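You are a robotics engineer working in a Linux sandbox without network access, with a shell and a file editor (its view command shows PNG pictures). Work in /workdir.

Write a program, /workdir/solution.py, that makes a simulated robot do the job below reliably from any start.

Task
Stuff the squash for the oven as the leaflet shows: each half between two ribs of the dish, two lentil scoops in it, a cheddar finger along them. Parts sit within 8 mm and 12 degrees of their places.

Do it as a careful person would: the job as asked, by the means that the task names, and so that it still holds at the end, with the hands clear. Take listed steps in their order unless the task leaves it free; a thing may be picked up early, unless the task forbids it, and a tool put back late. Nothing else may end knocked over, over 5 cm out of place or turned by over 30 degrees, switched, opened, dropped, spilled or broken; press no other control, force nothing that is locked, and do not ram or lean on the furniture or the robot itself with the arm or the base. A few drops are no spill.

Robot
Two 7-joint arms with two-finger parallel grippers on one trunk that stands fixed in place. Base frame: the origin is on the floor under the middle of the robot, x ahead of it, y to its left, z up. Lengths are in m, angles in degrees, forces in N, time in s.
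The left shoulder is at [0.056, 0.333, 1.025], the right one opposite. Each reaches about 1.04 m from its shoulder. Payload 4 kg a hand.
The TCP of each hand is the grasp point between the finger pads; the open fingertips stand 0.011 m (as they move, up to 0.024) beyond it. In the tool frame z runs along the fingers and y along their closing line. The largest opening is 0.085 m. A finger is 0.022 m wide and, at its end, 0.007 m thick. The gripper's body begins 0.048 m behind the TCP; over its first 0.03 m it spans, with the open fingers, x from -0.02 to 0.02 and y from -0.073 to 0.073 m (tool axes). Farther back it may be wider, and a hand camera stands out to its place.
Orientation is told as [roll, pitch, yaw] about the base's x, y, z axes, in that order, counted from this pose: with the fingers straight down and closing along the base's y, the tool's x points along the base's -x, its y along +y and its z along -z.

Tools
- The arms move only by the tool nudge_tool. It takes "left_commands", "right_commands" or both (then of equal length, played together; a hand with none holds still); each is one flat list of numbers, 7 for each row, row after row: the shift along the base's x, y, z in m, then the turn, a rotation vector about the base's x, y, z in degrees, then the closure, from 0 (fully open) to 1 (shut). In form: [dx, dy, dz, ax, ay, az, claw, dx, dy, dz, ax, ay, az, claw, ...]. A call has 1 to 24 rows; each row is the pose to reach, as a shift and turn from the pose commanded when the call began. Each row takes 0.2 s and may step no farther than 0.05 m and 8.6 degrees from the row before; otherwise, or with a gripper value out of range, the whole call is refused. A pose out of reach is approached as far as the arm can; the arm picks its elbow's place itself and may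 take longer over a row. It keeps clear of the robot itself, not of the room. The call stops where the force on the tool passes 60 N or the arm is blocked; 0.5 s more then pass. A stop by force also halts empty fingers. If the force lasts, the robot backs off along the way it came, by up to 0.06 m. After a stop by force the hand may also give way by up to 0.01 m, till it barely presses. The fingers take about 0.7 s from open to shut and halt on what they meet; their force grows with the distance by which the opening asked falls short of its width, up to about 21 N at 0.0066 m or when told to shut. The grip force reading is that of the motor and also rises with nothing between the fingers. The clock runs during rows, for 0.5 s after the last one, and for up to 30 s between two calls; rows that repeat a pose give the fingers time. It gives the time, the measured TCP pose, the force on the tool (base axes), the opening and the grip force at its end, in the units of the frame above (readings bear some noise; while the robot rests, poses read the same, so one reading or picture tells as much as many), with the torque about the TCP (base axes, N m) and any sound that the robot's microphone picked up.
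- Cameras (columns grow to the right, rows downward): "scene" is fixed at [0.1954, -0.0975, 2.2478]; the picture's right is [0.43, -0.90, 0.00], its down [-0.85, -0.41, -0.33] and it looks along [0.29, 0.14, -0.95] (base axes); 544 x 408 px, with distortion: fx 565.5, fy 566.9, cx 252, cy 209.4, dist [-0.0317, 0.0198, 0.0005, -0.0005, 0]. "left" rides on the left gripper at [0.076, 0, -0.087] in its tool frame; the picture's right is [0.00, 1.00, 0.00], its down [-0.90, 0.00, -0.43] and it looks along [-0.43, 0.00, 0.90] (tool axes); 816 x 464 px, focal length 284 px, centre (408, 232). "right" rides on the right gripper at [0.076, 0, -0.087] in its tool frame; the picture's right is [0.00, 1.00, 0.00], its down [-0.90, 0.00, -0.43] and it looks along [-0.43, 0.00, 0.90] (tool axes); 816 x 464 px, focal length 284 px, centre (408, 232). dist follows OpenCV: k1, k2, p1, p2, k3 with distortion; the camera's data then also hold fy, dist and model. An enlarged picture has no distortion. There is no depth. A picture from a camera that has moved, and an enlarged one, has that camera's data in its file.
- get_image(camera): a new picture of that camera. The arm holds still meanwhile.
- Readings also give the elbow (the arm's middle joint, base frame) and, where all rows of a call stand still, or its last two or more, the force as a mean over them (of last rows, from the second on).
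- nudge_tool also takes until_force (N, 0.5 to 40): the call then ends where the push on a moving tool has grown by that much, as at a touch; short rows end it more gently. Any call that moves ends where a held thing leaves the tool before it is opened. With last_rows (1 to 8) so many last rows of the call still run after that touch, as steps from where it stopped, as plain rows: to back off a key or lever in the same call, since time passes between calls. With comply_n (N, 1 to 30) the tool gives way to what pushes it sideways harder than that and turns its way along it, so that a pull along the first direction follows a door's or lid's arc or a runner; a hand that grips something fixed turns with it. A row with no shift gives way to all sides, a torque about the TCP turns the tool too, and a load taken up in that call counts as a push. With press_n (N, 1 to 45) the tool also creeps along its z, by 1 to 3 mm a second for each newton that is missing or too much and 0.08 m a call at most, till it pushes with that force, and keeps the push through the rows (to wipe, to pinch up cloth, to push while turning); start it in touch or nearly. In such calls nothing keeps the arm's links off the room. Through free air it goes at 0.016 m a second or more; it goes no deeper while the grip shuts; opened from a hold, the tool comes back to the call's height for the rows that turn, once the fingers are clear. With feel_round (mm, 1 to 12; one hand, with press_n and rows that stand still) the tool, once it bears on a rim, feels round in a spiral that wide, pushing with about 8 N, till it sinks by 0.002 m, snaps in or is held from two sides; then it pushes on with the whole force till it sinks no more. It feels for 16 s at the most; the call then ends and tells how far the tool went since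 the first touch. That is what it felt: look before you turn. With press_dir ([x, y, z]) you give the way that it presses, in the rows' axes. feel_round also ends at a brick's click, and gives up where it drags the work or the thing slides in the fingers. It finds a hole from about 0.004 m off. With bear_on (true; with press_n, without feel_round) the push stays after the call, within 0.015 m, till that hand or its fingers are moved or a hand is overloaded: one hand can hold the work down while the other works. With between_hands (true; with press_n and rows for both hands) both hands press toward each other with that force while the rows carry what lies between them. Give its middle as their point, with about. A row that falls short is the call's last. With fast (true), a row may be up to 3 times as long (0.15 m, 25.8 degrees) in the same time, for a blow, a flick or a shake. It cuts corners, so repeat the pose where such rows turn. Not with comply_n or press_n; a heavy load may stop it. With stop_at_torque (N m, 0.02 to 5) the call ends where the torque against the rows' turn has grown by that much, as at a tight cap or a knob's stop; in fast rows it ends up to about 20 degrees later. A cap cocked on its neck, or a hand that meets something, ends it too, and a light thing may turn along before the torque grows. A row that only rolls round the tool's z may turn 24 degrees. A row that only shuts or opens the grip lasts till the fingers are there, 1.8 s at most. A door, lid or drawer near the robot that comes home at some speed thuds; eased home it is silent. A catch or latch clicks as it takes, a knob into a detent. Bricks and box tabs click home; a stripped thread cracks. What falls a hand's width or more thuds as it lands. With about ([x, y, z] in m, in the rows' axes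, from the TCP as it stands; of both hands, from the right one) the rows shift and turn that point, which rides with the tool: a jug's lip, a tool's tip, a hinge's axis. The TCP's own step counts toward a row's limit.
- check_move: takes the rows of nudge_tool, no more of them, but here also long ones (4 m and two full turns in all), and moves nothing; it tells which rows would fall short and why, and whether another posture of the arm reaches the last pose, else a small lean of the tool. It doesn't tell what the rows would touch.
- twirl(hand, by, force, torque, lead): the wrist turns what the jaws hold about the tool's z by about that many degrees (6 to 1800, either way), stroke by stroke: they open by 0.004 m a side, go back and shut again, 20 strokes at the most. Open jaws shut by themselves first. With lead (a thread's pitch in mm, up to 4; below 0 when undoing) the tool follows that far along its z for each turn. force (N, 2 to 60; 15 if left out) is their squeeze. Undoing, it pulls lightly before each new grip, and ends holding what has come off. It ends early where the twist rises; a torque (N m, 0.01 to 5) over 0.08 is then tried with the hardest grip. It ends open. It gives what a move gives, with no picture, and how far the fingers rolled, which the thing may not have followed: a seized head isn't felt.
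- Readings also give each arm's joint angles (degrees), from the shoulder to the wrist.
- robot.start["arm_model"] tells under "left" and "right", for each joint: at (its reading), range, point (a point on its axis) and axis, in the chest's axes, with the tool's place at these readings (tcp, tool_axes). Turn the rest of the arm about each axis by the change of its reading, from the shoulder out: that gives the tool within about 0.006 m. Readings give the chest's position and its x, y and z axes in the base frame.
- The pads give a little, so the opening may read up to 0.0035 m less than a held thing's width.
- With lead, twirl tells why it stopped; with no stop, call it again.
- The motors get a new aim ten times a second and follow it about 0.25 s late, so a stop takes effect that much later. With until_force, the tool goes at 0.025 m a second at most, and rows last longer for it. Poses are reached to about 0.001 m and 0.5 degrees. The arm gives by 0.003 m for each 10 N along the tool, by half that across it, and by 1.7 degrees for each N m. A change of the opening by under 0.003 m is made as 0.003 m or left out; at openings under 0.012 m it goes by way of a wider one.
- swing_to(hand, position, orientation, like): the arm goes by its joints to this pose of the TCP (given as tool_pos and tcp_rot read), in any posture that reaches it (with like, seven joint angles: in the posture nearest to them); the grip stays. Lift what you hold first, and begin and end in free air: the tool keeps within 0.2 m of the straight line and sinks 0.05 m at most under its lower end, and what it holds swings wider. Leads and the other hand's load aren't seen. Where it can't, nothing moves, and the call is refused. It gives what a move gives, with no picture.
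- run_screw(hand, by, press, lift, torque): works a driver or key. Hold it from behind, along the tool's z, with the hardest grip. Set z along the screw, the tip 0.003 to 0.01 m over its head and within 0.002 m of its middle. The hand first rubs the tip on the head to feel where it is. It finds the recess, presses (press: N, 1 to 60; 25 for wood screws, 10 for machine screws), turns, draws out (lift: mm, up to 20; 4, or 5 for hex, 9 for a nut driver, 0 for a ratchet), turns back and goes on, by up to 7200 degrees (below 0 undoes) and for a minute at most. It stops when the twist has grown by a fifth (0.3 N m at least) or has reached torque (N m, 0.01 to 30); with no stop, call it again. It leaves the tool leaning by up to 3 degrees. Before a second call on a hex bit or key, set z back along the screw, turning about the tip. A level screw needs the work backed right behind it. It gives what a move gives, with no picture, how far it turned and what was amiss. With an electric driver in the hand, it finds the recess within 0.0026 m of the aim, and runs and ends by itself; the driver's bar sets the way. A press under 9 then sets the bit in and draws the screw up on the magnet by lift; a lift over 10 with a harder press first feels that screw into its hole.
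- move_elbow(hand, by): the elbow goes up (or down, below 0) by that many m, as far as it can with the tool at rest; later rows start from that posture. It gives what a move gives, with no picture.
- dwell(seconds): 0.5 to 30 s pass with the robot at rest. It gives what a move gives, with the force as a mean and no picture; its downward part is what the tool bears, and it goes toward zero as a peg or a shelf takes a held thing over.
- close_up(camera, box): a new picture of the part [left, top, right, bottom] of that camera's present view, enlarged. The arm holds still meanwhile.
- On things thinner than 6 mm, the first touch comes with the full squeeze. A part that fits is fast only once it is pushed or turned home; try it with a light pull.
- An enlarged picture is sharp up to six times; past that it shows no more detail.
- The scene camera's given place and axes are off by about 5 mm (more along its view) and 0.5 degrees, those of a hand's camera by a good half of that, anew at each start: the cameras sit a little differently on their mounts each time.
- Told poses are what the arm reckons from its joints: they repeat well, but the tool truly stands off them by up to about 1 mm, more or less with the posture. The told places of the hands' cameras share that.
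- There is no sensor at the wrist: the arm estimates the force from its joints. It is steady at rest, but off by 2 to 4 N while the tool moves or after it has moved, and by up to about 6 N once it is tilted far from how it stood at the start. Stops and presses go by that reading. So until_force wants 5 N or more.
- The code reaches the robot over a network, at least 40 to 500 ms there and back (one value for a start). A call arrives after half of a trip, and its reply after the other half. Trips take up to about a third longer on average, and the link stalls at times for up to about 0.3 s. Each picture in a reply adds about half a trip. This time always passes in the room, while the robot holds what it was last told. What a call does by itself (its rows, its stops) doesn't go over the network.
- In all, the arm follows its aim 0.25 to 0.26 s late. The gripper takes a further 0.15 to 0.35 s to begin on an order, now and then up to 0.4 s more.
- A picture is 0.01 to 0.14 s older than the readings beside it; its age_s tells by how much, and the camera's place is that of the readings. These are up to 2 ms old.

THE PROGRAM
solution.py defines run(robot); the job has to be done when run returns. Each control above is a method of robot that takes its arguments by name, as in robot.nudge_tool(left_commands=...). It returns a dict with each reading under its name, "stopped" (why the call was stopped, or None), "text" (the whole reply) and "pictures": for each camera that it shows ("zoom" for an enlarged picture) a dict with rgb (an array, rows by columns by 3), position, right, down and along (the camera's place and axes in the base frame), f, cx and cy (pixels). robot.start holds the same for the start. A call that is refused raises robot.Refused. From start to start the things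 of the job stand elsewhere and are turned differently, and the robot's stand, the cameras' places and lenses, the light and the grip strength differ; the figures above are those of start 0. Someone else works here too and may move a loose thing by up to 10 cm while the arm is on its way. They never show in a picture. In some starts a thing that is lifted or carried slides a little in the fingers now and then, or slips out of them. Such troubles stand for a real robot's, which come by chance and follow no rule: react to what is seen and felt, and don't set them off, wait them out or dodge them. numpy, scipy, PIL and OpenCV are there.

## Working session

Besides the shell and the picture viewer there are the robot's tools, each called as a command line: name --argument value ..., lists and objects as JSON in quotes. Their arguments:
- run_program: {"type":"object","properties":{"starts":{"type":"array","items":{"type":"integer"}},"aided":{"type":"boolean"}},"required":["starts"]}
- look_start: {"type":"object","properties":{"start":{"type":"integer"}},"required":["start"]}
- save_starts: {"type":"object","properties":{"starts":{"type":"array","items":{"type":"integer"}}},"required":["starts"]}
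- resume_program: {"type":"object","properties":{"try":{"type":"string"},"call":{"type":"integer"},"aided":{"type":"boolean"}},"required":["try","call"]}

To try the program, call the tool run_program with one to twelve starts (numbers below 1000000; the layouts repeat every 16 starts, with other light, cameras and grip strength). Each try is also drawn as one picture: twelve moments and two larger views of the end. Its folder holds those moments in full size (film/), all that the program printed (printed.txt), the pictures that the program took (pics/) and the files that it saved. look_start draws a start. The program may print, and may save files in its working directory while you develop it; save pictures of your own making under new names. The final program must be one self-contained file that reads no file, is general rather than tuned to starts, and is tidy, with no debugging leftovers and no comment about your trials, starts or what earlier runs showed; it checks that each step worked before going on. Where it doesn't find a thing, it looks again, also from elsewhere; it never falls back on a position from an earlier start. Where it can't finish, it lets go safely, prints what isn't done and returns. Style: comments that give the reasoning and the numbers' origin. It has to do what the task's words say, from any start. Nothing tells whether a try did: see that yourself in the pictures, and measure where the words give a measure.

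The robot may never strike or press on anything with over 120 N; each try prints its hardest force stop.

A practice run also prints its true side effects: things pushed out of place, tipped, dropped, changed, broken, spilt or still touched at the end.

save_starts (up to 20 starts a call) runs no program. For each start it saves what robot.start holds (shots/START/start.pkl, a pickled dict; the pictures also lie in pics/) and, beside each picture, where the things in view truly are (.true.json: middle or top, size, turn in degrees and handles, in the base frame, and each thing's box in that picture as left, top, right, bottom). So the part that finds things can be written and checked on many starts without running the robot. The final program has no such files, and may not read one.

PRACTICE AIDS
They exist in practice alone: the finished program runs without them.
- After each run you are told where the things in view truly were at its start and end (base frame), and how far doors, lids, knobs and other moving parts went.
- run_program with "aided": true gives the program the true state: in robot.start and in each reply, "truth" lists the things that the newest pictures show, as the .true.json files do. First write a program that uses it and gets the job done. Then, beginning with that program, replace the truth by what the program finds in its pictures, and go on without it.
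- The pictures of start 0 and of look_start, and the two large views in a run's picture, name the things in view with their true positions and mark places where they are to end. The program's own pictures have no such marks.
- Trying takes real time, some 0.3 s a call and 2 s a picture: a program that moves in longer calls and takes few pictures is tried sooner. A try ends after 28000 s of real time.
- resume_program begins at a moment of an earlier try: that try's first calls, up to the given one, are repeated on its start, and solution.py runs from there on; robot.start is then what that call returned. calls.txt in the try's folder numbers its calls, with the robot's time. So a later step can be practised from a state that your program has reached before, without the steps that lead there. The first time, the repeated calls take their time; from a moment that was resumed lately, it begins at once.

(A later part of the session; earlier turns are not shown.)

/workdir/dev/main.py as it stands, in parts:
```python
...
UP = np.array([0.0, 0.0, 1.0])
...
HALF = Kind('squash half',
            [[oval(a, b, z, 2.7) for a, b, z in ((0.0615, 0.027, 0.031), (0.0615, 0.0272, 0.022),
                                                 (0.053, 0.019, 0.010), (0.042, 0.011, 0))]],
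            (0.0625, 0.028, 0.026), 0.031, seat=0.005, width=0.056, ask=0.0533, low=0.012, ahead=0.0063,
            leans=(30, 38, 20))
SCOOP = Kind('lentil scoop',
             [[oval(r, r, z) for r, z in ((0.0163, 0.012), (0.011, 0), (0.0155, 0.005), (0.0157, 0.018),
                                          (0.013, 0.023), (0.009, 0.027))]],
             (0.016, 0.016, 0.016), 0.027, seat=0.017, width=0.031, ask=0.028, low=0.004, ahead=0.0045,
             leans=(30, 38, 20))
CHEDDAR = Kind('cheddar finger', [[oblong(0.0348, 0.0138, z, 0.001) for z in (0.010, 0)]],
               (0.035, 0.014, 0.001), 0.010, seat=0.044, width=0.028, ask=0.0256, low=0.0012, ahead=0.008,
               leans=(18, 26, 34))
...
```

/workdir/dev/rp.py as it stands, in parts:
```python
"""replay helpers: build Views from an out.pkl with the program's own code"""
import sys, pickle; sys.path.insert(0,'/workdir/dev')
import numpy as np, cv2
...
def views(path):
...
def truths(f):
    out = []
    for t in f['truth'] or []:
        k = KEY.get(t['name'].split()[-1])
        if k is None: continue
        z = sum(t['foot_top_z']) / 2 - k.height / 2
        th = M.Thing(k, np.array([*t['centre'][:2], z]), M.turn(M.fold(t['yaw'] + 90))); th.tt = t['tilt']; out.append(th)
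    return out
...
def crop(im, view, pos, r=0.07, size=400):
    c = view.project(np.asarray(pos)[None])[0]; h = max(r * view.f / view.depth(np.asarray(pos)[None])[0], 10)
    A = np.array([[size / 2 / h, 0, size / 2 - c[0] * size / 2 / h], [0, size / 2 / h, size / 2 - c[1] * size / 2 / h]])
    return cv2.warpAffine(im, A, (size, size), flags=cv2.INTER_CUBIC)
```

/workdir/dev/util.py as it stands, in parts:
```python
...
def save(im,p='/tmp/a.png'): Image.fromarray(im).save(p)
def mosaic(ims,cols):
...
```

View /tmp/a.png

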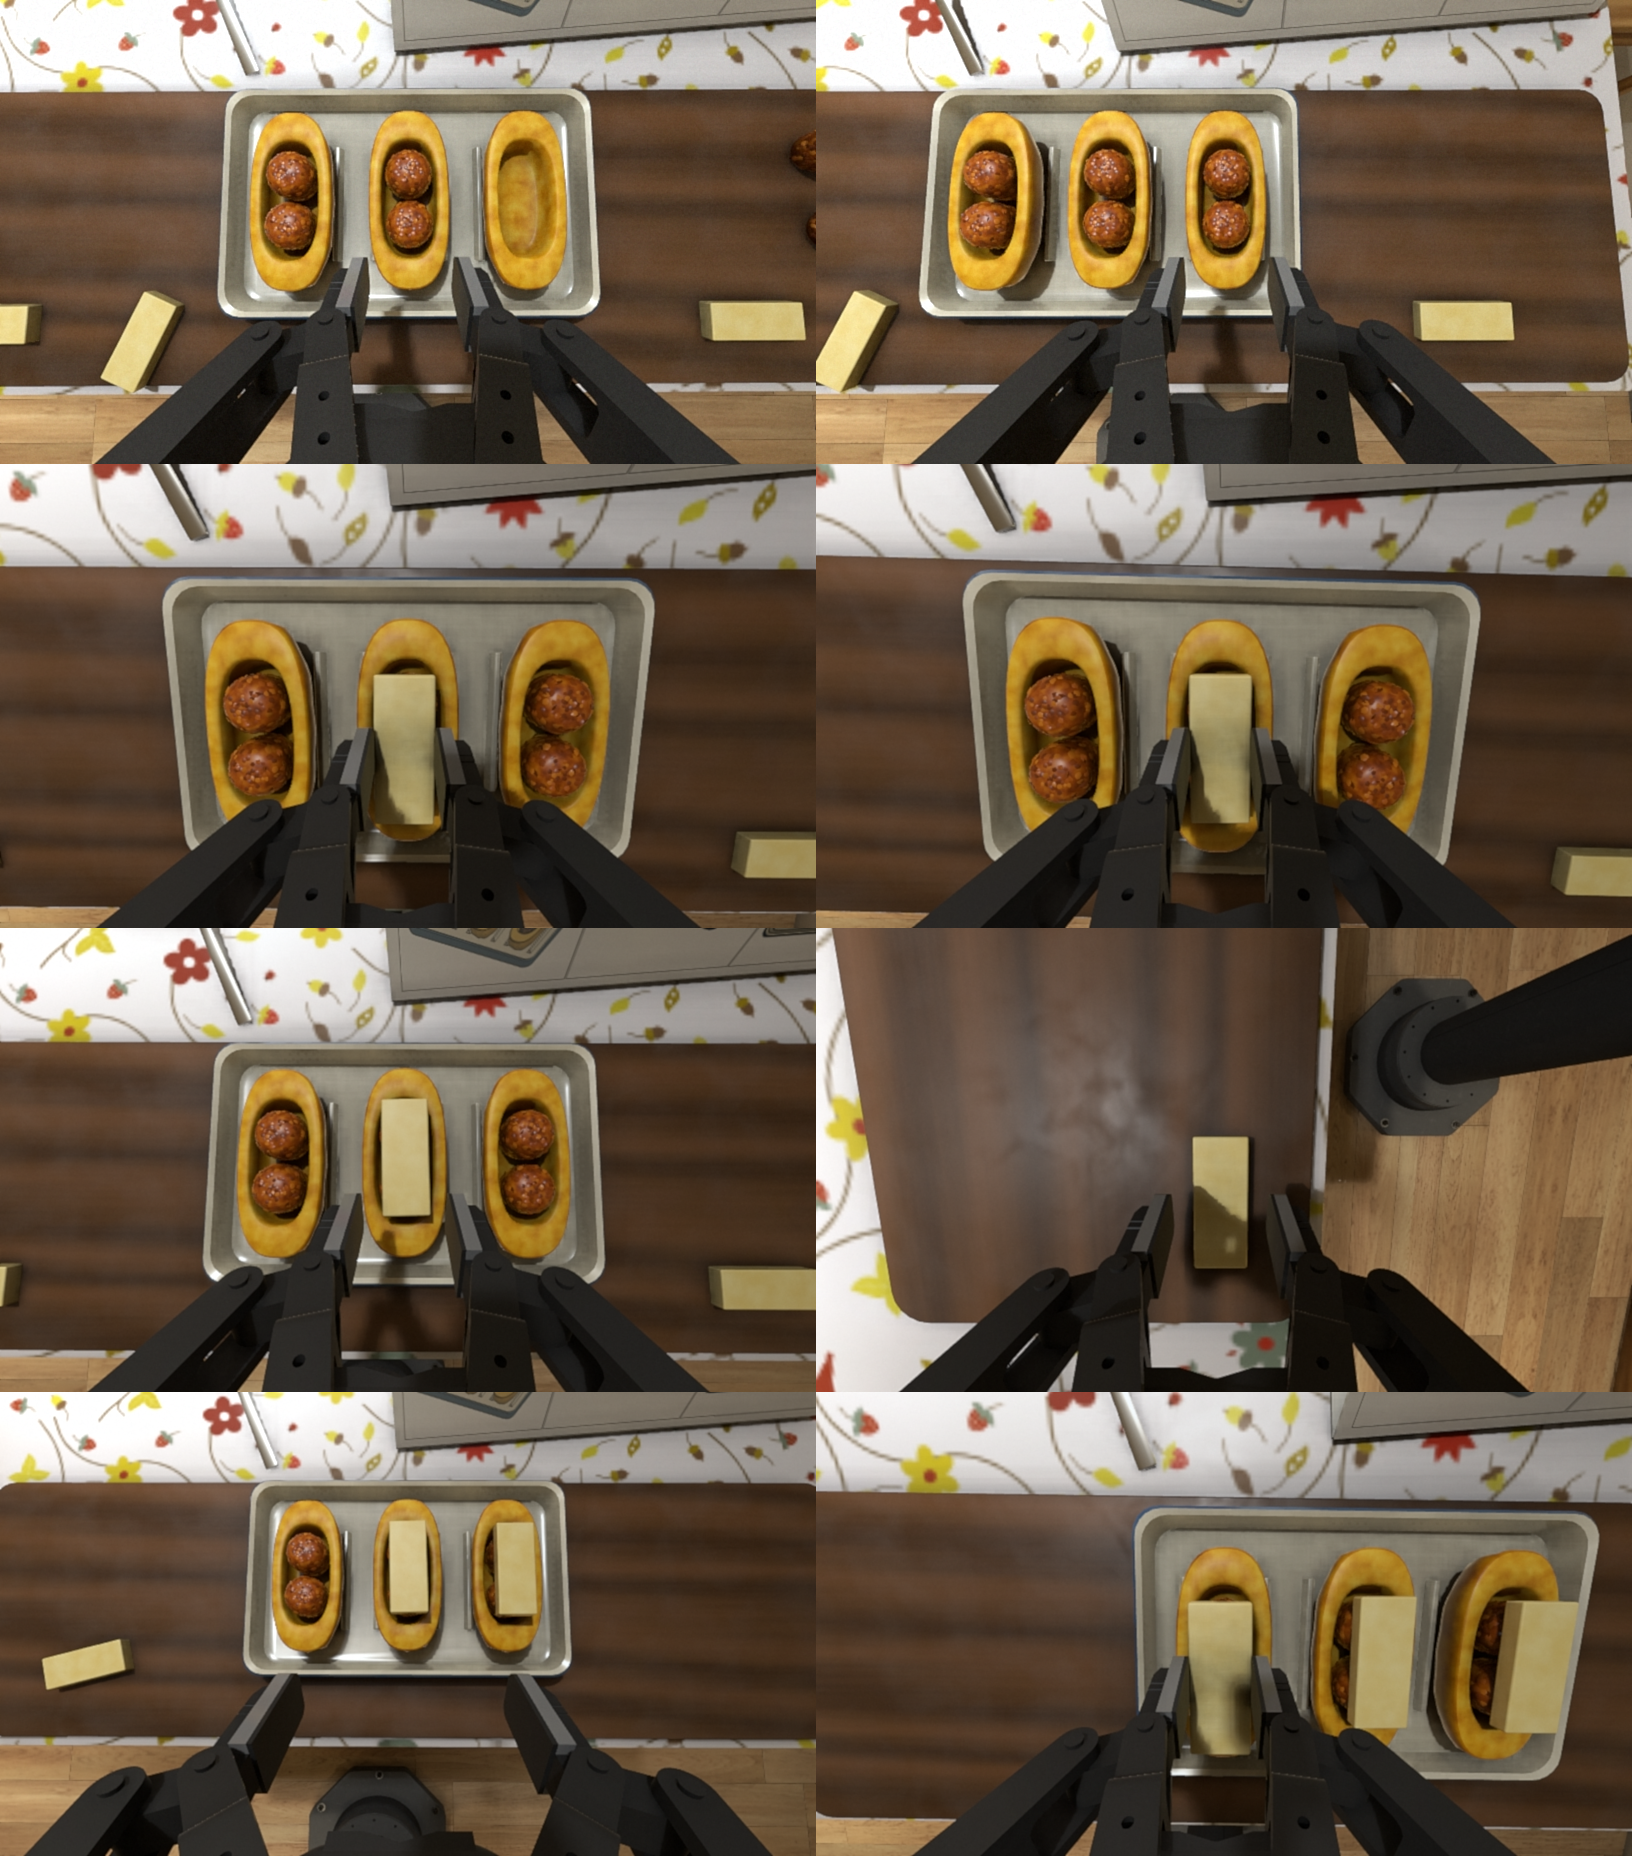

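run_program --starts '[16,18,20,21,22,23,24,25,26,27]' --aided true

```text
start 16: the program ran to its end; ended at 821 s after 511 calls; force stops 0; side effects: none; picture: runs/014_start16/film.png
truly, at the start (base frame, m): hollow squash half middle [0.712, 0.455, 0.775], turned -90.0 degrees; lentil stuffing scoop middle [0.747, -0.095, 0.773], turned -90.0 degrees; lentil stuffing scoop middle [0.68, -0.077, 0.773], turned -76.0 degrees; cheddar finger middle [0.602, 0.425, 0.765], turned 0.0 degrees; hollow squash half middle [0.712, 0.372, 0.775], turned -90.0 degrees; lentil stuffing scoop middle [0.756, -0.155, 0.773], turned -68.0 degrees; lentil stuffing scoop middle [0.672, -0.165, 0.773], turned -90.0 degrees; cheddar finger middle [0.602, 0.31, 0.765], turned 0.0 degrees; hollow squash half middle [0.712, 0.289, 0.775], turned -90.0 degrees; lentil stuffing scoop middle [0.747, -0.235, 0.773], turned -90.0 degrees; lentil stuffing scoop middle [0.672, -0.235, 0.773], turned -90.0 degrees; cheddar finger middle [0.602, -0.165, 0.765], turned 0.0 degrees; walnut carving board middle [0.672, 0.1, 0.755], turned -90.0 degrees; ribbed oven dish middle [0.694, 0.1, 0.773], turned -90.0 degrees
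truly, at the end (base frame, m): hollow squash half middle [0.692, 0.182, 0.78], turned -90.0 degrees; lentil stuffing scoop middle [0.674, 0.181, 0.79], turned -95.0 degrees; lentil stuffing scoop middle [0.715, 0.181, 0.79], turned -75.0 degrees; cheddar finger middle [0.602, 0.425, 0.765], turned 0.0 degrees; hollow squash half middle [0.693, 0.101, 0.78], turned -90.0 degrees; lentil stuffing scoop middle [0.711, 0.1, 0.79], turned -67.0 degrees; lentil stuffing scoop middle [0.676, 0.103, 0.79], turned -97.0 degrees; cheddar finger middle [0.602, 0.31, 0.765], turned 0.0 degrees; hollow squash half middle [0.693, 0.018, 0.78], turned -90.0 degrees; lentil stuffing scoop middle [0.675, 0.017, 0.79], turned -90.0 degrees; lentil stuffing scoop middle [0.711, 0.016, 0.79], turned -86.0 degrees; cheddar finger middle [0.602, -0.165, 0.765], turned 0.0 degrees
Not in place: 1 x lentil scoop, 3 x cheddar finger
calls 511 time 820.8 troubles 21

start 18: the program ran to its end; ended at 390 s after 239 calls; force stops 0; side effects: none; picture: runs/014_start18/film.png
truly, at the start (base frame, m): hollow squash half middle [0.662, 0.355, 0.775], turned -90.0 degrees; lentil stuffing scoop middle [0.703, -0.214, 0.773], turned 85.0 degrees; lentil stuffing scoop middle [0.622, -0.195, 0.773], turned -90.0 degrees; cheddar finger middle [0.552, 0.325, 0.765], turned 0.0 degrees; hollow squash half middle [0.662, 0.272, 0.775], turned -90.0 degrees; lentil stuffing scoop middle [0.697, -0.265, 0.773], turned -90.0 degrees; lentil stuffing scoop middle [0.622, -0.265, 0.773], turned -90.0 degrees; cheddar finger middle [0.552, 0.21, 0.765], turned 0.0 degrees; hollow squash half middle [0.662, 0.189, 0.775], turned -90.0 degrees; lentil stuffing scoop middle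 [0.697, -0.335, 0.773], turned -90.0 degrees; lentil stuffing scoop middle [0.622, -0.335, 0.773], turned -90.0 degrees; cheddar finger middle [0.552, -0.265, 0.765], turned 0.0 degrees; walnut carving board middle [0.622, 0.0, 0.755], turned -90.0 degrees; ribbed oven dish middle [0.644, 0.0, 0.773], turned -90.0 degrees
truly, at the end (base frame, m): hollow squash half middle [0.642, 0.082, 0.78], turned -90.0 degrees; lentil stuffing scoop middle [0.624, 0.082, 0.79], turned 45.0 degrees; lentil stuffing scoop middle [0.66, 0.082, 0.79], turned -90.0 degrees; cheddar finger middle [0.643, 0.081, 0.809], turned 91.0 degrees; hollow squash half middle [0.643, 0.0, 0.78], turned -90.0 degrees; lentil stuffing scoop middle [0.624, 0.001, 0.79], turned -90.0 degrees; lentil stuffing scoop middle [0.661, 0.0, 0.79], turned -89.0 degrees; cheddar finger middle [0.644, -0.001, 0.809], turned 91.0 degrees; hollow squash half middle [0.642, -0.082, 0.78], turned -90.0 degrees; lentil stuffing scoop middle [0.624, -0.081, 0.79], turned -90.0 degrees; lentil stuffing scoop middle [0.66, -0.08, 0.79], turned -90.0 degrees; cheddar finger middle [0.643, -0.082, 0.809], turned -90.0 degrees; cream side plate middle [0.657, 0.55, 0.76], turned 4.0 degrees
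All three halves are stuffed.
calls 239 time 390.0 troubles 2

start 20: the program ran to its end; ended at 672 s after 436 calls; force stops 0; side effects: none; picture: runs/014_start20/film.png
truly, at the start (base frame, m): hollow squash half middle [0.662, 0.405, 0.775], turned -90.0 degrees; lentil stuffing scoop middle [0.697, -0.145, 0.773], turned -90.0 degrees; lentil stuffing scoop middle [0.622, -0.145, 0.773], turned -90.0 degrees; cheddar finger middle [0.552, 0.375, 0.765], turned 0.0 degrees; hollow squash half middle [0.662, 0.322, 0.775], turned -90.0 degrees; lentil stuffing scoop middle [0.697, -0.215, 0.773], turned -90.0 degrees; lentil stuffing scoop middle [0.622, -0.215, 0.773], turned -90.0 degrees; cheddar finger middle [0.552, 0.26, 0.765], turned 0.0 degrees; hollow squash half middle [0.662, 0.239, 0.775], turned -90.0 degrees; lentil stuffing scoop middle [0.697, -0.285, 0.773], turned -90.0 degrees; lentil stuffing scoop middle [0.622, -0.285, 0.773], turned -90.0 degrees; cheddar finger middle [0.532, -0.224, 0.765], turned -67.0 degrees; ribbed oven dish middle [0.644, 0.05, 0.773], turned -90.0 degrees; walnut carving board middle [0.622, 0.05, 0.755], turned -90.0 degrees; squash leaflet middle [0.882, -0.117, 0.883], turned -94.0 degrees; dinner fork middle [0.855, 0.217, 0.772], turned 19.0 degrees
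truly, at the end (base frame, m): hollow squash half middle [0.643, 0.132, 0.78], turned -90.0 degrees; lentil stuffing scoop middle [0.661, 0.131, 0.79], turned -90.0 degrees; lentil stuffing scoop middle [0.625, 0.132, 0.79], turned -90.0 degrees; cheddar finger middle [0.643, 0.132, 0.809], turned 90.0 degrees; hollow squash half middle [0.643, 0.049, 0.78], turned -90.0 degrees; lentil stuffing scoop middle [0.625, 0.051, 0.79], turned -91.0 degrees; lentil stuffing scoop middle [0.661, 0.048, 0.79], turned -91.0 degrees; cheddar finger middle [0.643, 0.05, 0.809], turned 90.0 degrees; hollow squash half middle [0.642, -0.032, 0.78], turned -90.0 degrees; lentil stuffing scoop middle [0.66, -0.031, 0.79], turned -91.0 degrees; lentil stuffing scoop middle [0.623, -0.03, 0.79], turned -90.0 degrees; cheddar finger middle [0.643, -0.032, 0.809], turned -89.0 degrees; cream side plate middle [0.698, 0.611, 0.76], turned 8.0 degrees
Not in place: 1 x cheddar finger
calls 436 time 671.7 troubles 6

start 21: the program ran to its end; ended at 337 s after 221 calls; force stops 0; side effects: none; picture: runs/014_start21/film.png
truly, at the start (base frame, m): hollow squash half middle [0.712, 0.255, 0.775], turned -90.0 degrees; lentil stuffing scoop middle [0.747, -0.295, 0.773], turned -90.0 degrees; lentil stuffing scoop middle [0.666, -0.309, 0.773], turned -96.0 degrees; cheddar finger middle [0.583, 0.217, 0.765], turned 161.0 degrees; hollow squash half middle [0.712, 0.172, 0.775], turned -90.0 degrees; lentil stuffing scoop middle [0.747, -0.365, 0.773], turned -90.0 degrees; lentil stuffing scoop middle [0.672, -0.365, 0.773], turned -90.0 degrees; cheddar finger middle [0.588, 0.11, 0.765], turned -89.0 degrees; hollow squash half middle [0.712, 0.089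, 0.775], turned -90.0 degrees; lentil stuffing scoop middle [0.747, -0.435, 0.773], turned -90.0 degrees; lentil stuffing scoop middle [0.672, -0.435, 0.773], turned -90.0 degrees; cheddar finger middle [0.602, -0.365, 0.765], turned 0.0 degrees; walnut carving board middle [0.672, -0.1, 0.755], turned -90.0 degrees; ribbed oven dish middle [0.694, -0.1, 0.773], turned -90.0 degrees; cream side plate middle [0.745, 0.448, 0.76], turned -10.0 degrees
truly, at the end (base frame, m): hollow squash half middle [0.692, -0.019, 0.78], turned -90.0 degrees; lentil stuffing scoop middle [0.713, -0.018, 0.79], turned -90.0 degrees; lentil stuffing scoop middle [0.674, -0.018, 0.79], turned -100.0 degrees; cheddar finger middle [0.693, -0.02, 0.809], turned 90.0 degrees; hollow squash half middle [0.693, -0.099, 0.78], turned -90.0 degrees; lentil stuffing scoop middle [0.675, -0.099, 0.79], turned -90.0 degrees; lentil stuffing scoop middle [0.712, -0.098, 0.79], turned -92.0 degrees; cheddar finger middle [0.693, -0.099, 0.809], turned -90.0 degrees; hollow squash half middle [0.693, -0.182, 0.78], turned -90.0 degrees; lentil stuffing scoop middle [0.711, -0.182, 0.79], turned -89.0 degrees; lentil stuffing scoop middle [0.675, -0.182, 0.79], turned -89.0 degrees; cheddar finger middle [0.694, -0.183, 0.809], turned -90.0 degrees; cream side plate middle [0.745, 0.448, 0.76], turned -10.0 degrees
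All three halves are stuffed.
calls 221 time 336.6 troubles 0

start 22: the program ran to its end; ended at 617 s after 387 calls; force stops 0; side effects: none; picture: runs/014_start22/film.png
truly, at the start (base frame, m): hollow squash half middle [0.712, 0.305, 0.775], turned -90.0 degrees; lentil stuffing scoop middle [0.747, -0.245, 0.773], turned -90.0 degrees; lentil stuffing scoop middle [0.672, -0.245, 0.773], turned -90.0 degrees; cheddar finger middle [0.589, 0.263, 0.765], turned 38.0 degrees; hollow squash half middle [0.712, 0.222, 0.775], turned -90.0 degrees; lentil stuffing scoop middle [0.747, -0.315, 0.773], turned -90.0 degrees; lentil stuffing scoop middle [0.672, -0.315, 0.773], turned -90.0 degrees; cheddar finger middle [0.602, 0.16, 0.765], turned 0.0 degrees; hollow squash half middle [0.712, 0.139, 0.775], turned -90.0 degrees; lentil stuffing scoop middle [0.747, -0.385, 0.773], turned -90.0 degrees; lentil stuffing scoop middle [0.672, -0.385, 0.773], turned -90.0 degrees; cheddar finger middle [0.597, -0.297, 0.765], turned -86.0 degrees
truly, at the end (base frame, m): hollow squash half middle [0.693, 0.032, 0.78], turned -90.0 degrees; lentil stuffing scoop middle [0.712, 0.031, 0.79], turned -89.0 degrees; lentil stuffing scoop middle [0.675, 0.031, 0.79], turned -90.0 degrees; cheddar finger middle [0.589, 0.263, 0.765], turned 38.0 degrees; hollow squash half middle [0.693, -0.049, 0.78], turned -90.0 degrees; lentil stuffing scoop middle [0.674, -0.048, 0.79], turned -91.0 degrees; lentil stuffing scoop middle [0.71, -0.05, 0.79], turned -90.0 degrees; cheddar finger middle [0.693, -0.05, 0.809], turned 91.0 degrees; hollow squash half middle [0.692, -0.132, 0.78], turned -90.0 degrees; lentil stuffing scoop middle [0.674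, -0.131, 0.79], turned -91.0 degrees; lentil stuffing scoop middle [0.71, -0.131, 0.79], turned -85.0 degrees; cheddar finger middle [0.597, -0.297, 0.765], turned -86.0 degrees; cream side plate middle [0.727, 0.507, 0.76], turned 13.0 degrees
Not in place: 1 x lentil scoop, 2 x cheddar finger
calls 387 time 616.5 troubles 20

start 23: the program ran to its end; ended at 393 s after 233 calls; force stops 0; side effects: none; picture: runs/014_start23/film.png
truly, at the start (base frame, m): hollow squash half middle [0.612, 0.355, 0.775], turned -90.0 degrees; lentil stuffing scoop middle [0.647, -0.195, 0.773], turned -90.0 degrees; lentil stuffing scoop middle [0.572, -0.195, 0.773], turned -90.0 degrees; cheddar finger middle [0.502, 0.325, 0.765], turned 0.0 degrees; hollow squash half middle [0.612, 0.272, 0.775], turned -90.0 degrees; lentil stuffing scoop middle [0.647, -0.265, 0.773], turned -90.0 degrees; lentil stuffing scoop middle [0.558, -0.277, 0.773], turned 59.0 degrees; cheddar finger middle [0.502, 0.21, 0.765], turned 0.0 degrees; hollow squash half middle [0.612, 0.189, 0.775], turned -90.0 degrees; lentil stuffing scoop middle [0.66, -0.32, 0.773], turned 106.0 degrees; lentil stuffing scoop middle [0.572, -0.335, 0.773], turned -90.0 degrees; cheddar finger middle [0.502, -0.265, 0.765], turned 0.0 degrees; ribbed oven dish middle [0.594, 0.0, 0.773], turned -90.0 degrees; walnut carving board middle [0.572, 0.0, 0.755], turned -90.0 degrees
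truly, at the end (base frame, m): hollow squash half middle [0.593, 0.082, 0.78], turned -90.0 degrees; lentil stuffing scoop middle [0.613, 0.083, 0.79], turned -94.0 degrees; lentil stuffing scoop middle [0.575, 0.082, 0.79], turned -91.0 degrees; cheddar finger middle [0.502, 0.325, 0.765], turned 0.0 degrees; hollow squash half middle [0.594, 0.0, 0.78], turned -90.0 degrees; lentil stuffing scoop middle [0.613, 0.001, 0.79], turned -89.0 degrees; lentil stuffing scoop middle [0.575, 0.0, 0.79], turned 60.0 degrees; cheddar finger middle [0.595, 0.0, 0.809], turned 91.0 degrees; hollow squash half middle [0.592, -0.082, 0.78], turned -90.0 degrees; lentil stuffing scoop middle [0.615, -0.082, 0.79], turned 106.0 degrees; lentil stuffing scoop middle [0.574, -0.08, 0.79], turned -90.0 degrees; cheddar finger middle [0.502, -0.265, 0.765], turned 0.0 degrees; cream side plate middle [0.708, 0.535, 0.76], turned -7.0 degrees
Not in place: 3 x cheddar finger
calls 233 time 392.6 troubles 5

start 24: the program ran to its end; ended at 527 s after 355 calls; force stops 0; side effects: none; picture: runs/014_start24/film.png
truly, at the start (base frame, m): hollow squash half middle [0.662, 0.405, 0.775], turned -90.0 degrees; lentil stuffing scoop middle [0.697, -0.145, 0.773], turned -90.0 degrees; lentil stuffing scoop middle [0.622, -0.145, 0.773], turned -90.0 degrees; cheddar finger middle [0.537, 0.359, 0.765], turned 56.0 degrees; hollow squash half middle [0.662, 0.322, 0.775], turned -90.0 degrees; lentil stuffing scoop middle [0.684, -0.215, 0.773], turned -159.0 degrees; lentil stuffing scoop middle [0.622, -0.215, 0.773], turned -90.0 degrees; cheddar finger middle [0.552, 0.26, 0.765], turned 0.0 degrees; hollow squash half middle [0.662, 0.239, 0.775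], turned -90.0 degrees; lentil stuffing scoop middle [0.697, -0.285, 0.773], turned -90.0 degrees; lentil stuffing scoop middle [0.622, -0.285, 0.773], turned -90.0 degrees; cheddar finger middle [0.552, -0.215, 0.765], turned 0.0 degrees; cream side plate middle [0.649, 0.607, 0.76], turned -22.0 degrees; walnut carving board middle [0.622, 0.05, 0.755], turned -90.0 degrees; ribbed oven dish middle [0.644, 0.05, 0.773], turned -90.0 degrees; dinner fork middle [0.855, 0.217, 0.772], turned 19.0 degrees
truly, at the end (base frame, m): hollow squash half middle [0.642, 0.131, 0.78], turned -90.0 degrees; lentil stuffing scoop middle [0.66, 0.132, 0.79], turned -90.0 degrees; lentil stuffing scoop middle [0.624, 0.131, 0.79], turned -90.0 degrees; cheddar finger middle [0.643, 0.13, 0.809], turned 90.0 degrees; hollow squash half middle [0.642, 0.05, 0.78], turned -90.0 degrees; lentil stuffing scoop middle [0.624, 0.051, 0.79], turned -162.0 degrees; lentil stuffing scoop middle [0.661, 0.05, 0.79], turned -89.0 degrees; cheddar finger middle [0.642, 0.051, 0.809], turned 90.0 degrees; hollow squash half middle [0.642, -0.032, 0.78], turned -90.0 degrees; lentil stuffing scoop middle [0.661, -0.032, 0.79], turned -90.0 degrees; lentil stuffing scoop middle [0.625, -0.031, 0.79], turned -90.0 degrees; cheddar finger middle [0.643, -0.032, 0.809], turned -90.0 degrees; cream side plate middle [0.649, 0.607, 0.76], turned -22.0 degrees
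All three halves are stuffed.
calls 355 time 526.9 troubles 0

start 25: the program ran to its end; ended at 421 s after 295 calls; force stops 0; side effects: none; picture: runs/014_start25/film.png
truly, at the start (base frame, m): hollow squash half middle [0.662, 0.405, 0.775], turned -90.0 degrees; lentil stuffing scoop middle [0.689, -0.152, 0.773], turned 116.0 degrees; lentil stuffing scoop middle [0.633, -0.157, 0.773], turned -67.0 degrees; cheddar finger middle [0.552, 0.375, 0.765], turned 0.0 degrees; hollow squash half middle [0.662, 0.322, 0.775], turned -90.0 degrees; lentil stuffing scoop middle [0.697, -0.215, 0.773], turned -90.0 degrees; lentil stuffing scoop middle [0.635, -0.21, 0.773], turned -7.0 degrees; cheddar finger middle [0.566, 0.244, 0.765], turned -10.0 degrees; hollow squash half middle [0.662, 0.239, 0.775], turned -90.0 degrees; lentil stuffing scoop middle [0.697, -0.285, 0.773], turned -90.0 degrees; lentil stuffing scoop middle [0.622, -0.285, 0.773], turned -90.0 degrees; cheddar finger middle [0.552, -0.215, 0.765], turned 0.0 degrees; ribbed oven dish middle [0.644, 0.05, 0.773], turned -90.0 degrees; walnut carving board middle [0.622, 0.05, 0.755], turned -90.0 degrees; squash leaflet middle [0.886, -0.143, 0.883], turned -91.0 degrees
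truly, at the end (base frame, m): hollow squash half middle [0.642, 0.131, 0.78], turned -90.0 degrees; lentil stuffing scoop middle [0.661, 0.132, 0.79], turned 116.0 degrees; lentil stuffing scoop middle [0.623, 0.132, 0.79], turned -107.0 degrees; cheddar finger middle [0.643, 0.13, 0.809], turned 91.0 degrees; hollow squash half middle [0.642, 0.05, 0.78], turned -90.0 degrees; lentil stuffing scoop middle [0.624, 0.051, 0.79], turned -90.0 degrees; lentil stuffing scoop middle [0.66, 0.05, 0.79], turned -15.0 degrees; cheddar finger middle [0.643, 0.05, 0.809], turned 90.0 degrees; hollow squash half middle [0.643, -0.032, 0.78], turned -90.0 degrees; lentil stuffing scoop middle [0.66, -0.031, 0.79], turned -90.0 degrees; lentil stuffing scoop middle [0.624, -0.03, 0.79], turned -91.0 degrees; cheddar finger middle [0.644, -0.033, 0.809], turned 90.0 degrees; cream side plate middle [0.65, 0.631, 0.76], turned 16.0 degrees
Not in place: 1 x cheddar finger
calls 295 time 421.2 troubles 0

start 26: the program ran to its end; ended at 694 s after 435 calls; force stops 0; side effects: none; picture: runs/014_start26/film.png
truly, at the start (base frame, m): hollow squash half middle [0.712, 0.405, 0.775], turned -90.0 degrees; lentil stuffing scoop middle [0.747, -0.145, 0.773], turned -90.0 degrees; lentil stuffing scoop middle [0.672, -0.145, 0.773], turned -90.0 degrees; cheddar finger middle [0.602, 0.375, 0.765], turned 0.0 degrees; hollow squash half middle [0.712, 0.322, 0.775], turned -90.0 degrees; lentil stuffing scoop middle [0.747, -0.215, 0.773], turned -90.0 degrees; lentil stuffing scoop middle [0.672, -0.215, 0.773], turned -90.0 degrees; cheddar finger middle [0.602, 0.26, 0.765], turned 0.0 degrees; hollow squash half middle [0.712, 0.239, 0.775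], turned -90.0 degrees; lentil stuffing scoop middle [0.734, -0.269, 0.773], turned -128.0 degrees; lentil stuffing scoop middle [0.672, -0.285, 0.773], turned -90.0 degrees; cheddar finger middle [0.593, -0.217, 0.765], turned -161.0 degrees; walnut carving board middle [0.672, 0.05, 0.755], turned -90.0 degrees; ribbed oven dish middle [0.694, 0.05, 0.773], turned -90.0 degrees
truly, at the end (base frame, m): hollow squash half middle [0.692, 0.132, 0.78], turned -90.0 degrees; lentil stuffing scoop middle [0.675, 0.133, 0.79], turned -90.0 degrees; cheddar finger middle [0.693, 0.132, 0.809], turned 91.0 degrees; hollow squash half middle [0.693, 0.049, 0.78], turned -90.0 degrees; lentil stuffing scoop middle [0.675, 0.05, 0.79], turned -120.0 degrees; lentil stuffing scoop middle [0.711, 0.05, 0.79], turned -89.0 degrees; cheddar finger middle [0.693, 0.048, 0.809], turned 91.0 degrees; hollow squash half middle [0.691, -0.032, 0.78], turned -90.0 degrees; lentil stuffing scoop middle [0.712, -0.033, 0.79], turned -132.0 degrees; lentil stuffing scoop middle [0.673, -0.031, 0.79], turned -90.0 degrees; cheddar finger middle [0.691, -0.032, 0.809], turned -90.0 degrees; cream side plate middle [0.754, 0.612, 0.76], turned -7.0 degrees
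All three halves are stuffed.
calls 435 time 693.5 troubles 8

start 27: the program ran to its end; ended at 778 s after 509 calls; force stops 0; side effects: none; picture: runs/014_start27/film.png
truly, at the start (base frame, m): hollow squash half middle [0.612, 0.255, 0.775], turned -90.0 degrees; lentil stuffing scoop middle [0.647, -0.295, 0.773], turned -90.0 degrees; lentil stuffing scoop middle [0.555, -0.308, 0.773], turned 147.0 degrees; cheddar finger middle [0.502, 0.225, 0.765], turned 0.0 degrees; hollow squash half middle [0.612, 0.172, 0.775], turned -90.0 degrees; lentil stuffing scoop middle [0.647, -0.365, 0.773], turned -90.0 degrees; lentil stuffing scoop middle [0.572, -0.365, 0.773], turned -90.0 degrees; cheddar finger middle [0.502, 0.11, 0.765], turned 0.0 degrees; hollow squash half middle [0.612, 0.089, 0.775], turned -90.0 degrees; lentil stuffing scoop middle [0.647, -0.435, 0.773], turned -90.0 degrees; lentil stuffing scoop middle [0.567, -0.45, 0.773], turned 6.0 degrees; cheddar finger middle [0.502, -0.365, 0.765], turned 0.0 degrees; ribbed oven dish middle [0.594, -0.1, 0.773], turned -90.0 degrees; walnut carving board middle [0.572, -0.1, 0.755], turned -90.0 degrees; dinner fork middle [0.805, 0.067, 0.772], turned 19.0 degrees; squash leaflet middle [0.835, -0.285, 0.883], turned -88.0 degrees
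truly, at the end (base frame, m): hollow squash half middle [0.592, -0.018, 0.78], turned -90.0 degrees; lentil stuffing scoop middle [0.611, -0.02, 0.79], turned -90.0 degrees; lentil stuffing scoop middle [0.575, -0.019, 0.79], turned 146.0 degrees; cheddar finger middle [0.502, 0.225, 0.765], turned 0.0 degrees; hollow squash half middle [0.594, -0.099, 0.78], turned -90.0 degrees; lentil stuffing scoop middle [0.612, -0.101, 0.79], turned -86.0 degrees; lentil stuffing scoop middle [0.576, -0.098, 0.79], turned -91.0 degrees; cheddar finger middle [0.502, 0.11, 0.765], turned 0.0 degrees; hollow squash half middle [0.592, -0.181, 0.78], turned -90.0 degrees; lentil stuffing scoop middle [0.61, -0.183, 0.79], turned -88.0 degrees; lentil stuffing scoop middle [0.575, -0.182, 0.79], turned 10.0 degrees; cheddar finger middle [0.502, -0.365, 0.765], turned 0.0 degrees; cream side plate middle [0.731, 0.457, 0.76], turned 6.0 degrees
Not in place: 1 x lentil scoop, 3 x cheddar finger
calls 509 time 778.0 troubles 21
```

```bash
cd /workdir && for s in 16 18 20 22 23 25 26 27; do echo "== $s"; grep -E "TROUBLE|stopped|gone|not where|calibrate|search|REPLY" runs/014_start$s/log.txt | cut -c1-170 | head -14; done
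```

```text
== 16
7 20s calibrate right [-2.7 -1.9  1.9] 0.8123 [217. 209. 204.]
10 27s calibrate left [-0.5 -2.5 -0.4] 0.8161 [189. 185. 185.]
12 28s dish search <dish 695.7 101.9 758.6 y-0.0 t0 m0.89 s1.00 err 1.7 1.9 -1.4 -0.0> <dish 537.8 -309.2 761.8 y-90.0 t0 m0.09 s1.00 err -156.2 -409.2 1.8 -90.0>
115 190s TROUBLE <scoop 716.2 181.9 777.5 y0.0 t0 m0.93 s1.00 err 1.2 0.9 0.5>
132 220s TROUBLE <scoop 716.4 182.8 777.5 y0.0 t0 m0.99 s1.00 err 1.4 1.8 0.5>
213 336s TROUBLE <scoop 717.8 19.9 777.5 y0.0 t0 m0.67 s1.00 err 6.8 3.9 0.5>
229 362s TROUBLE <scoop 717.0 103.0 777.5 y0.0 t0 m0.75 s1.00 err 6.0 3.0 0.5>
245 388s TROUBLE <scoop 717.7 103.3 777.5 y-0.0 t0 m0.72 s1.00 err 6.7 3.3 0.5>
261 414s TROUBLE <scoop 717.0 103.4 777.5 y-0.0 t0 m0.77 s1.00 err 6.0 3.4 0.5>
277 440s TROUBLE <scoop 718.4 103.3 777.5 y-0.0 t0 m0.74 s1.00 err 7.4 3.3 0.5>
293 466s TROUBLE <scoop 716.5 103.1 777.5 y-0.0 t0 m0.78 s1.00 err 5.5 3.1 0.5>
309 492s TROUBLE <scoop 718.2 103.4 777.5 y-0.0 t0 m0.76 s1.00 err 7.2 3.4 0.5>
325 519s TROUBLE <scoop 715.5 182.2 777.5 y0.0 t0 m0.98 s1.00 err 0.5 1.2 0.5>
342 550s TROUBLE <scoop 716.6 183.0 777.5 y-0.0 t0 m0.97 s1.00 err 1.6 2.0 0.5>
== 18
7 20s calibrate right [ 2.3  1.4 -3. ] 0.8243 [230. 210. 199.]
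10 27s calibrate left [-3.7  2.5  2.6] 0.8191 [200. 190. 185.]
12 29s dish search <dish 644.6 -1.3 759.0 y-0.3 t0 m0.91 s1.00 err 0.6 -1.3 -1.0 -0.3> <dish 624.4 535.8 763.0 y-88.3 t0 m0.24 s1.00 err -19.6 535.8 3.0 -88.3>
165 263s dish not where it was <dish 646.1 -1.7 760.9 y-0.0 t0 m0.48 s0.86 err 2.1 -1.7 0.9 -0.0>
220 355s gone <scoop 666.3 1.4 778.4 y-0.0 t0 m0.74 s1.00 err 5.3 1.4 1.4>
220 355s TROUBLE <scoop 666.3 1.4 778.4 y-0.0 t0 m0.74 s1.00 err 5.3 1.4 1.4>
230 373s gone <scoop 666.3 1.4 778.4 y-0.0 t0 m0.74 s1.00 err 5.3 1.4 1.4>
230 373s TROUBLE <scoop 666.3 1.4 778.4 y-0.0 t0 m0.74 s1.00 err 5.3 1.4 1.4>
== 20
7 19s calibrate right [-4.4 -1.3 -0.9] 0.8274 [227. 215. 205.]
10 27s calibrate left [0.4 2.8 0.1] 0.8165 [200. 178. 176.]
12 28s dish search <dish 645.4 49.5 758.0 y0.3 t0 m0.91 s1.00 err 1.4 -0.5 -2.0 0.3>
38 71s dish not where it was <dish 645.5 48.4 759.9 y0.3 t0 m0.50 s0.82 err 1.5 -1.5 -0.1 0.3>
46 84s stopped left stopped in row 5 (left hand): the held thing left the tool; the commanded pose is now the measured one [-1.8, 0.0, -1.5]
46 84s TROUBLE <half 662.4 322.4 757.9 y-0.3 t0 m1.00 s0.80 err 0.4 0.4 -2.1 -0.3>
61 108s gone <half 661.2 324.0 760.3 y0.7 t0 m1.00 s1.00 err -0.8 -81.0 0.3 0.7>
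61 108s TROUBLE <half 660.9 324.2 760.3 y0.5 t0 m0.99 s1.00 err -1.1 -80.8 0.3 0.5>
353 535s gone <scoop 665.9 52.3 777.6 y-0.0 t0 m0.69 s1.00 err 4.9 4.3 0.6>
353 535s TROUBLE <scoop 665.9 52.3 777.6 y-0.0 t0 m0.69 s1.00 err 4.9 4.3 0.6>
384 580s gone <scoop 665.9 52.3 777.6 y-0.0 t0 m0.69 s1.00 err 4.9 4.3 0.6>
384 580s TROUBLE <scoop 665.9 52.3 777.6 y-0.0 t0 m0.69 s1.00 err 4.9 4.3 0.6>
415 630s REPLY right hand out of reach, approached as far as the arm can row 16 (row 16: joint 1 at its end (1 is at the shoulder); short by 0.024 m and 0.0 degrees)
415 630s TROUBLE <finge 644.2 48.8 802.5 y-0.2 t17 m0.96 s1.00 err 1.4 0.2 -1.7 -0.2>
== 22
7 21s calibrate right [ 4.2  0.9 -5.6] 0.8222 [192. 195. 201.]
10 28s calibrate left [ 2.6 -2.5 -2.1] 0.8241 [216. 201. 200.]
12 29s dish search <dish 696.1 -51.9 759.8 y-0.3 t0 m0.89 s1.00 err 2.1 -1.9 -0.2 -0.3>
188 284s gone <scoop 717.1 -48.1 778.4 y0.0 t0 m0.73 s1.00 err 7.1 1.9 1.4>
188 284s TROUBLE <scoop 717.1 -48.1 778.4 y0.0 t0 m0.73 s1.00 err 7.1 1.9 1.4>
198 301s gone <scoop 717.1 -48.1 778.4 y0.0 t0 m0.73 s1.00 err 7.1 1.9 1.4>
198 301s TROUBLE <scoop 717.1 -48.1 778.4 y0.0 t0 m0.73 s1.00 err 7.1 1.9 1.4>
208 318s gone <scoop 717.1 -48.1 778.4 y0.0 t0 m0.73 s1.00 err 7.1 1.9 1.4>
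208 318s TROUBLE <scoop 717.1 -48.1 778.4 y0.0 t0 m0.73 s1.00 err 7.1 1.9 1.4>
218 334s gone <scoop 717.1 -48.1 778.4 y0.0 t0 m0.73 s1.00 err 7.1 1.9 1.4>
218 334s TROUBLE <scoop 717.1 -48.1 778.4 y0.0 t0 m0.73 s1.00 err 7.1 1.9 1.4>
228 350s gone <scoop 717.1 -48.1 778.4 y0.0 t0 m0.73 s1.00 err 7.1 1.9 1.4>
228 350s TROUBLE <scoop 717.1 -48.1 778.4 y0.0 t0 m0.73 s1.00 err 7.1 1.9 1.4>
238 368s gone <scoop 717.1 -48.1 778.4 y0.0 t0 m0.73 s1.00 err 7.1 1.9 1.4>
== 23
7 19s calibrate right [ 0.7  3.3 -1.6] 0.821 [223. 217. 218.]
10 27s calibrate left [-2.7  2.1  4.4] 0.7838 [195. 191. 194.]
12 28s dish search <dish 595.8 -0.3 760.2 y-0.1 t0 m0.96 s1.00 err 1.8 -0.3 0.2 -0.1>
150 234s TROUBLE <scoop 660.7 -320.3 761.2 y0.0 t0 m0.87 s1.00 err 88.7 14.7 1.2>
175 278s dish not where it was <dish 594.6 -3.9 760.8 y-0.6 t0 m0.54 s0.87 err 0.6 -4.0 0.8 -0.6>
194 312s REPLY right hand out of reach, approached as far as the arm can row 10 (row 10: joint 6, 7 at its end (1 is at the shoulder); short by 0.02 m and 7.0 degrees)
194 312s TROUBLE <finge 502.0 -266.6 761.1 y-89.9 t0 m1.00 s1.00 err 0.0 -1.6 1.1 0.1>
196 317s REPLY right hand out of reach, approached as far as the arm can row 14 (row 14: joint 1 at its end (1 is at the shoulder); short by 0.011 m and 3.0 degrees)
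204 335s TROUBLE <scoop 617.2 -80.6 778.0 y0.0 t0 m0.87 s1.00 err 2.2 1.4 1.0>
214 356s TROUBLE <scoop 616.3 -79.8 778.0 y-0.0 t0 m0.93 s1.00 err 1.3 2.2 1.0>
224 376s TROUBLE <scoop 616.0 -79.8 778.0 y0.0 t0 m0.97 s1.00 err 1.0 2.2 1.0>
== 25
7 19s calibrate right [ 0.4  3.7 -1.7] 0.8205 [200. 195. 196.]
10 26s calibrate left [-1.9  1.1 -0.6] 0.822 [169. 156. 153.]
12 27s dish search <dish 646.2 47.9 758.7 y-0.1 t0 m0.87 s1.00 err 2.2 -2.1 -1.3 -0.1> <dish 625.6 522.1 764.6 y-90.0 t0 m0.27 s1.00 err -18.4 472.1 4.6 -90.0>
38 67s dish not where it was <dish 646.0 47.2 759.8 y-0.0 t0 m0.49 s0.82 err 2.0 -2.8 -0.2 -0.0>
166 243s dish not where it was <dish 645.9 47.4 760.8 y0.0 t0 m0.53 s0.86 err 1.9 -2.6 0.8 0.0>
== 26
7 19s calibrate right [-2.9  1.3 -3.5] 0.8272 [220. 211. 207.]
10 27s calibrate left [-2.4  0.   0.3] 0.8222 [193. 180. 175.]
12 28s dish search <dish 694.3 48.2 759.4 y-0.2 t0 m0.88 s1.00 err 0.3 -1.8 -0.6 -0.2> <dish 686.1 530.5 757.4 y-89.2 t0 m0.10 s1.00 err -7.9 480.5 -2.6 -89.2>
22 50s gone <half 712.2 237.5 759.4 y0.3 t0 m1.00 s1.00 err 30.2 -6.5 -0.6 0.3>
22 50s TROUBLE <half 712.2 237.5 759.4 y0.3 t0 m1.00 s1.00 err 30.2 -6.5 -0.6 0.3>
232 380s gone <scoop 716.4 133.5 778.3 y-0.0 t0 m0.77 s1.00 err 6.4 1.5 1.3>
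232 380s TROUBLE <scoop 716.4 133.5 778.3 y-0.0 t0 m0.77 s1.00 err 6.4 1.5 1.3>
242 398s gone <scoop 715.1 -30.5 778.4 y-0.0 t0 m0.89 s1.00 err 3.1 2.5 1.4>
242 398s TROUBLE <scoop 715.1 -30.5 778.4 y-0.0 t0 m0.89 s1.00 err 3.1 2.5 1.4>
308 500s gone <scoop 715.1 -30.5 778.4 y-0.0 t0 m0.89 s1.00 err 3.1 2.5 1.4>
308 500s TROUBLE <scoop 715.1 -30.5 778.4 y-0.0 t0 m0.89 s1.00 err 3.1 2.5 1.4>
336 539s gone <scoop 716.4 133.5 778.3 y-0.0 t0 m0.77 s1.00 err 5.4 1.5 1.3>
336 539s TROUBLE <scoop 716.4 133.5 778.3 y-0.0 t0 m0.77 s1.00 err 5.4 1.5 1.3>
346 558s gone <scoop 715.7 51.9 778.3 y0.0 t0 m0.72 s1.00 err 4.7 1.9 1.3>
== 27
7 20s calibrate right [-0.9 -2.5 -1.6] 0.8272 [207. 203. 201.]
10 27s calibrate left [ 1.8 -1.7  2.8] 0.8336 [199. 182. 167.]
12 28s dish search <dish 595.3 -100.6 758.9 y-0.3 t0 m0.90 s1.00 err 1.3 -0.6 -1.1 -0.3>
73 116s dish not where it was <dish 595.6 -98.4 760.9 y-0.5 t0 m0.53 s0.81 err 1.6 1.6 0.9 -0.5>
113 179s TROUBLE <scoop 617.5 -18.0 778.3 y-0.0 t0 m0.74 s1.00 err 6.5 2.0 1.3>
164 247s TROUBLE <scoop 618.6 -98.5 778.6 y-0.0 t0 m0.70 s1.00 err 6.6 2.5 1.6>
180 272s TROUBLE <scoop 619.1 -98.8 778.6 y-0.0 t0 m0.82 s1.00 err 7.1 2.2 1.6>
196 297s TROUBLE <scoop 617.7 -98.3 778.6 y-0.0 t0 m0.79 s1.00 err 5.7 2.7 1.6>
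212 321s TROUBLE <scoop 619.1 -98.7 778.6 y-0.0 t0 m0.79 s1.00 err 7.1 2.3 1.6>
228 346s TROUBLE <scoop 618.7 -98.4 778.6 y-0.0 t0 m0.78 s1.00 err 6.7 2.6 1.6>
244 371s TROUBLE <scoop 619.3 -98.4 778.6 y-0.0 t0 m0.78 s1.00 err 7.3 2.6 1.6>
260 396s TROUBLE <scoop 618.2 -98.4 778.6 y-0.0 t0 m0.76 s1.00 err 6.2 2.6 1.6>
276 421s TROUBLE <scoop 618.8 -98.6 778.6 y-0.0 t0 m0.81 s1.00 err 6.8 2.4 1.6>
292 446s TROUBLE <scoop 618.4 -98.8 778.6 y-0.0 t0 m0.75 s1.00 err 6.4 2.2 1.6>
```

```bash
cd /workdir && cat > /tmp/a.py <<'EOF'
import sys; sys.path.insert(0,'/workdir/dev')
from rp import *
ims=[]
for s in (16,18,20,21,22,23,24,25,26,27):
    F=views('/workdir/runs/014_start%d/out.pkl'%s)
    for f in F:
        T=truths(f)
        if sum(t.kind is SCOOP and t.pos[2]>0.77 for t in T)==6 and f['force']<0.5 and f['pos'][2]<0.89:
            v=f['mk'](); h=[t for t in T if t.kind is HALF]
            c=min(h,key=lambda t:abs(t.pos[1]-f['pos'][1]))
            im=crop(f['pic']['rgb'],v,c.pos+0.03*UP,0.075,330); cv2.putText(im,'%d %s'%(s,f['side']),(5,20),0,0.6,(255,255,255),2)
            m=np.dstack([v.maps[SCOOP],v.maps[HALF],v.maps[CHEDDAR]]); 
            ims+= [im,crop((m*255).astype(np.uint8),v,c.pos+0.03*UP,0.075,330)]
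            break
save(mosaic(ims,4))
EOF
python3 /tmp/a.py
```

```text
(no output)
```

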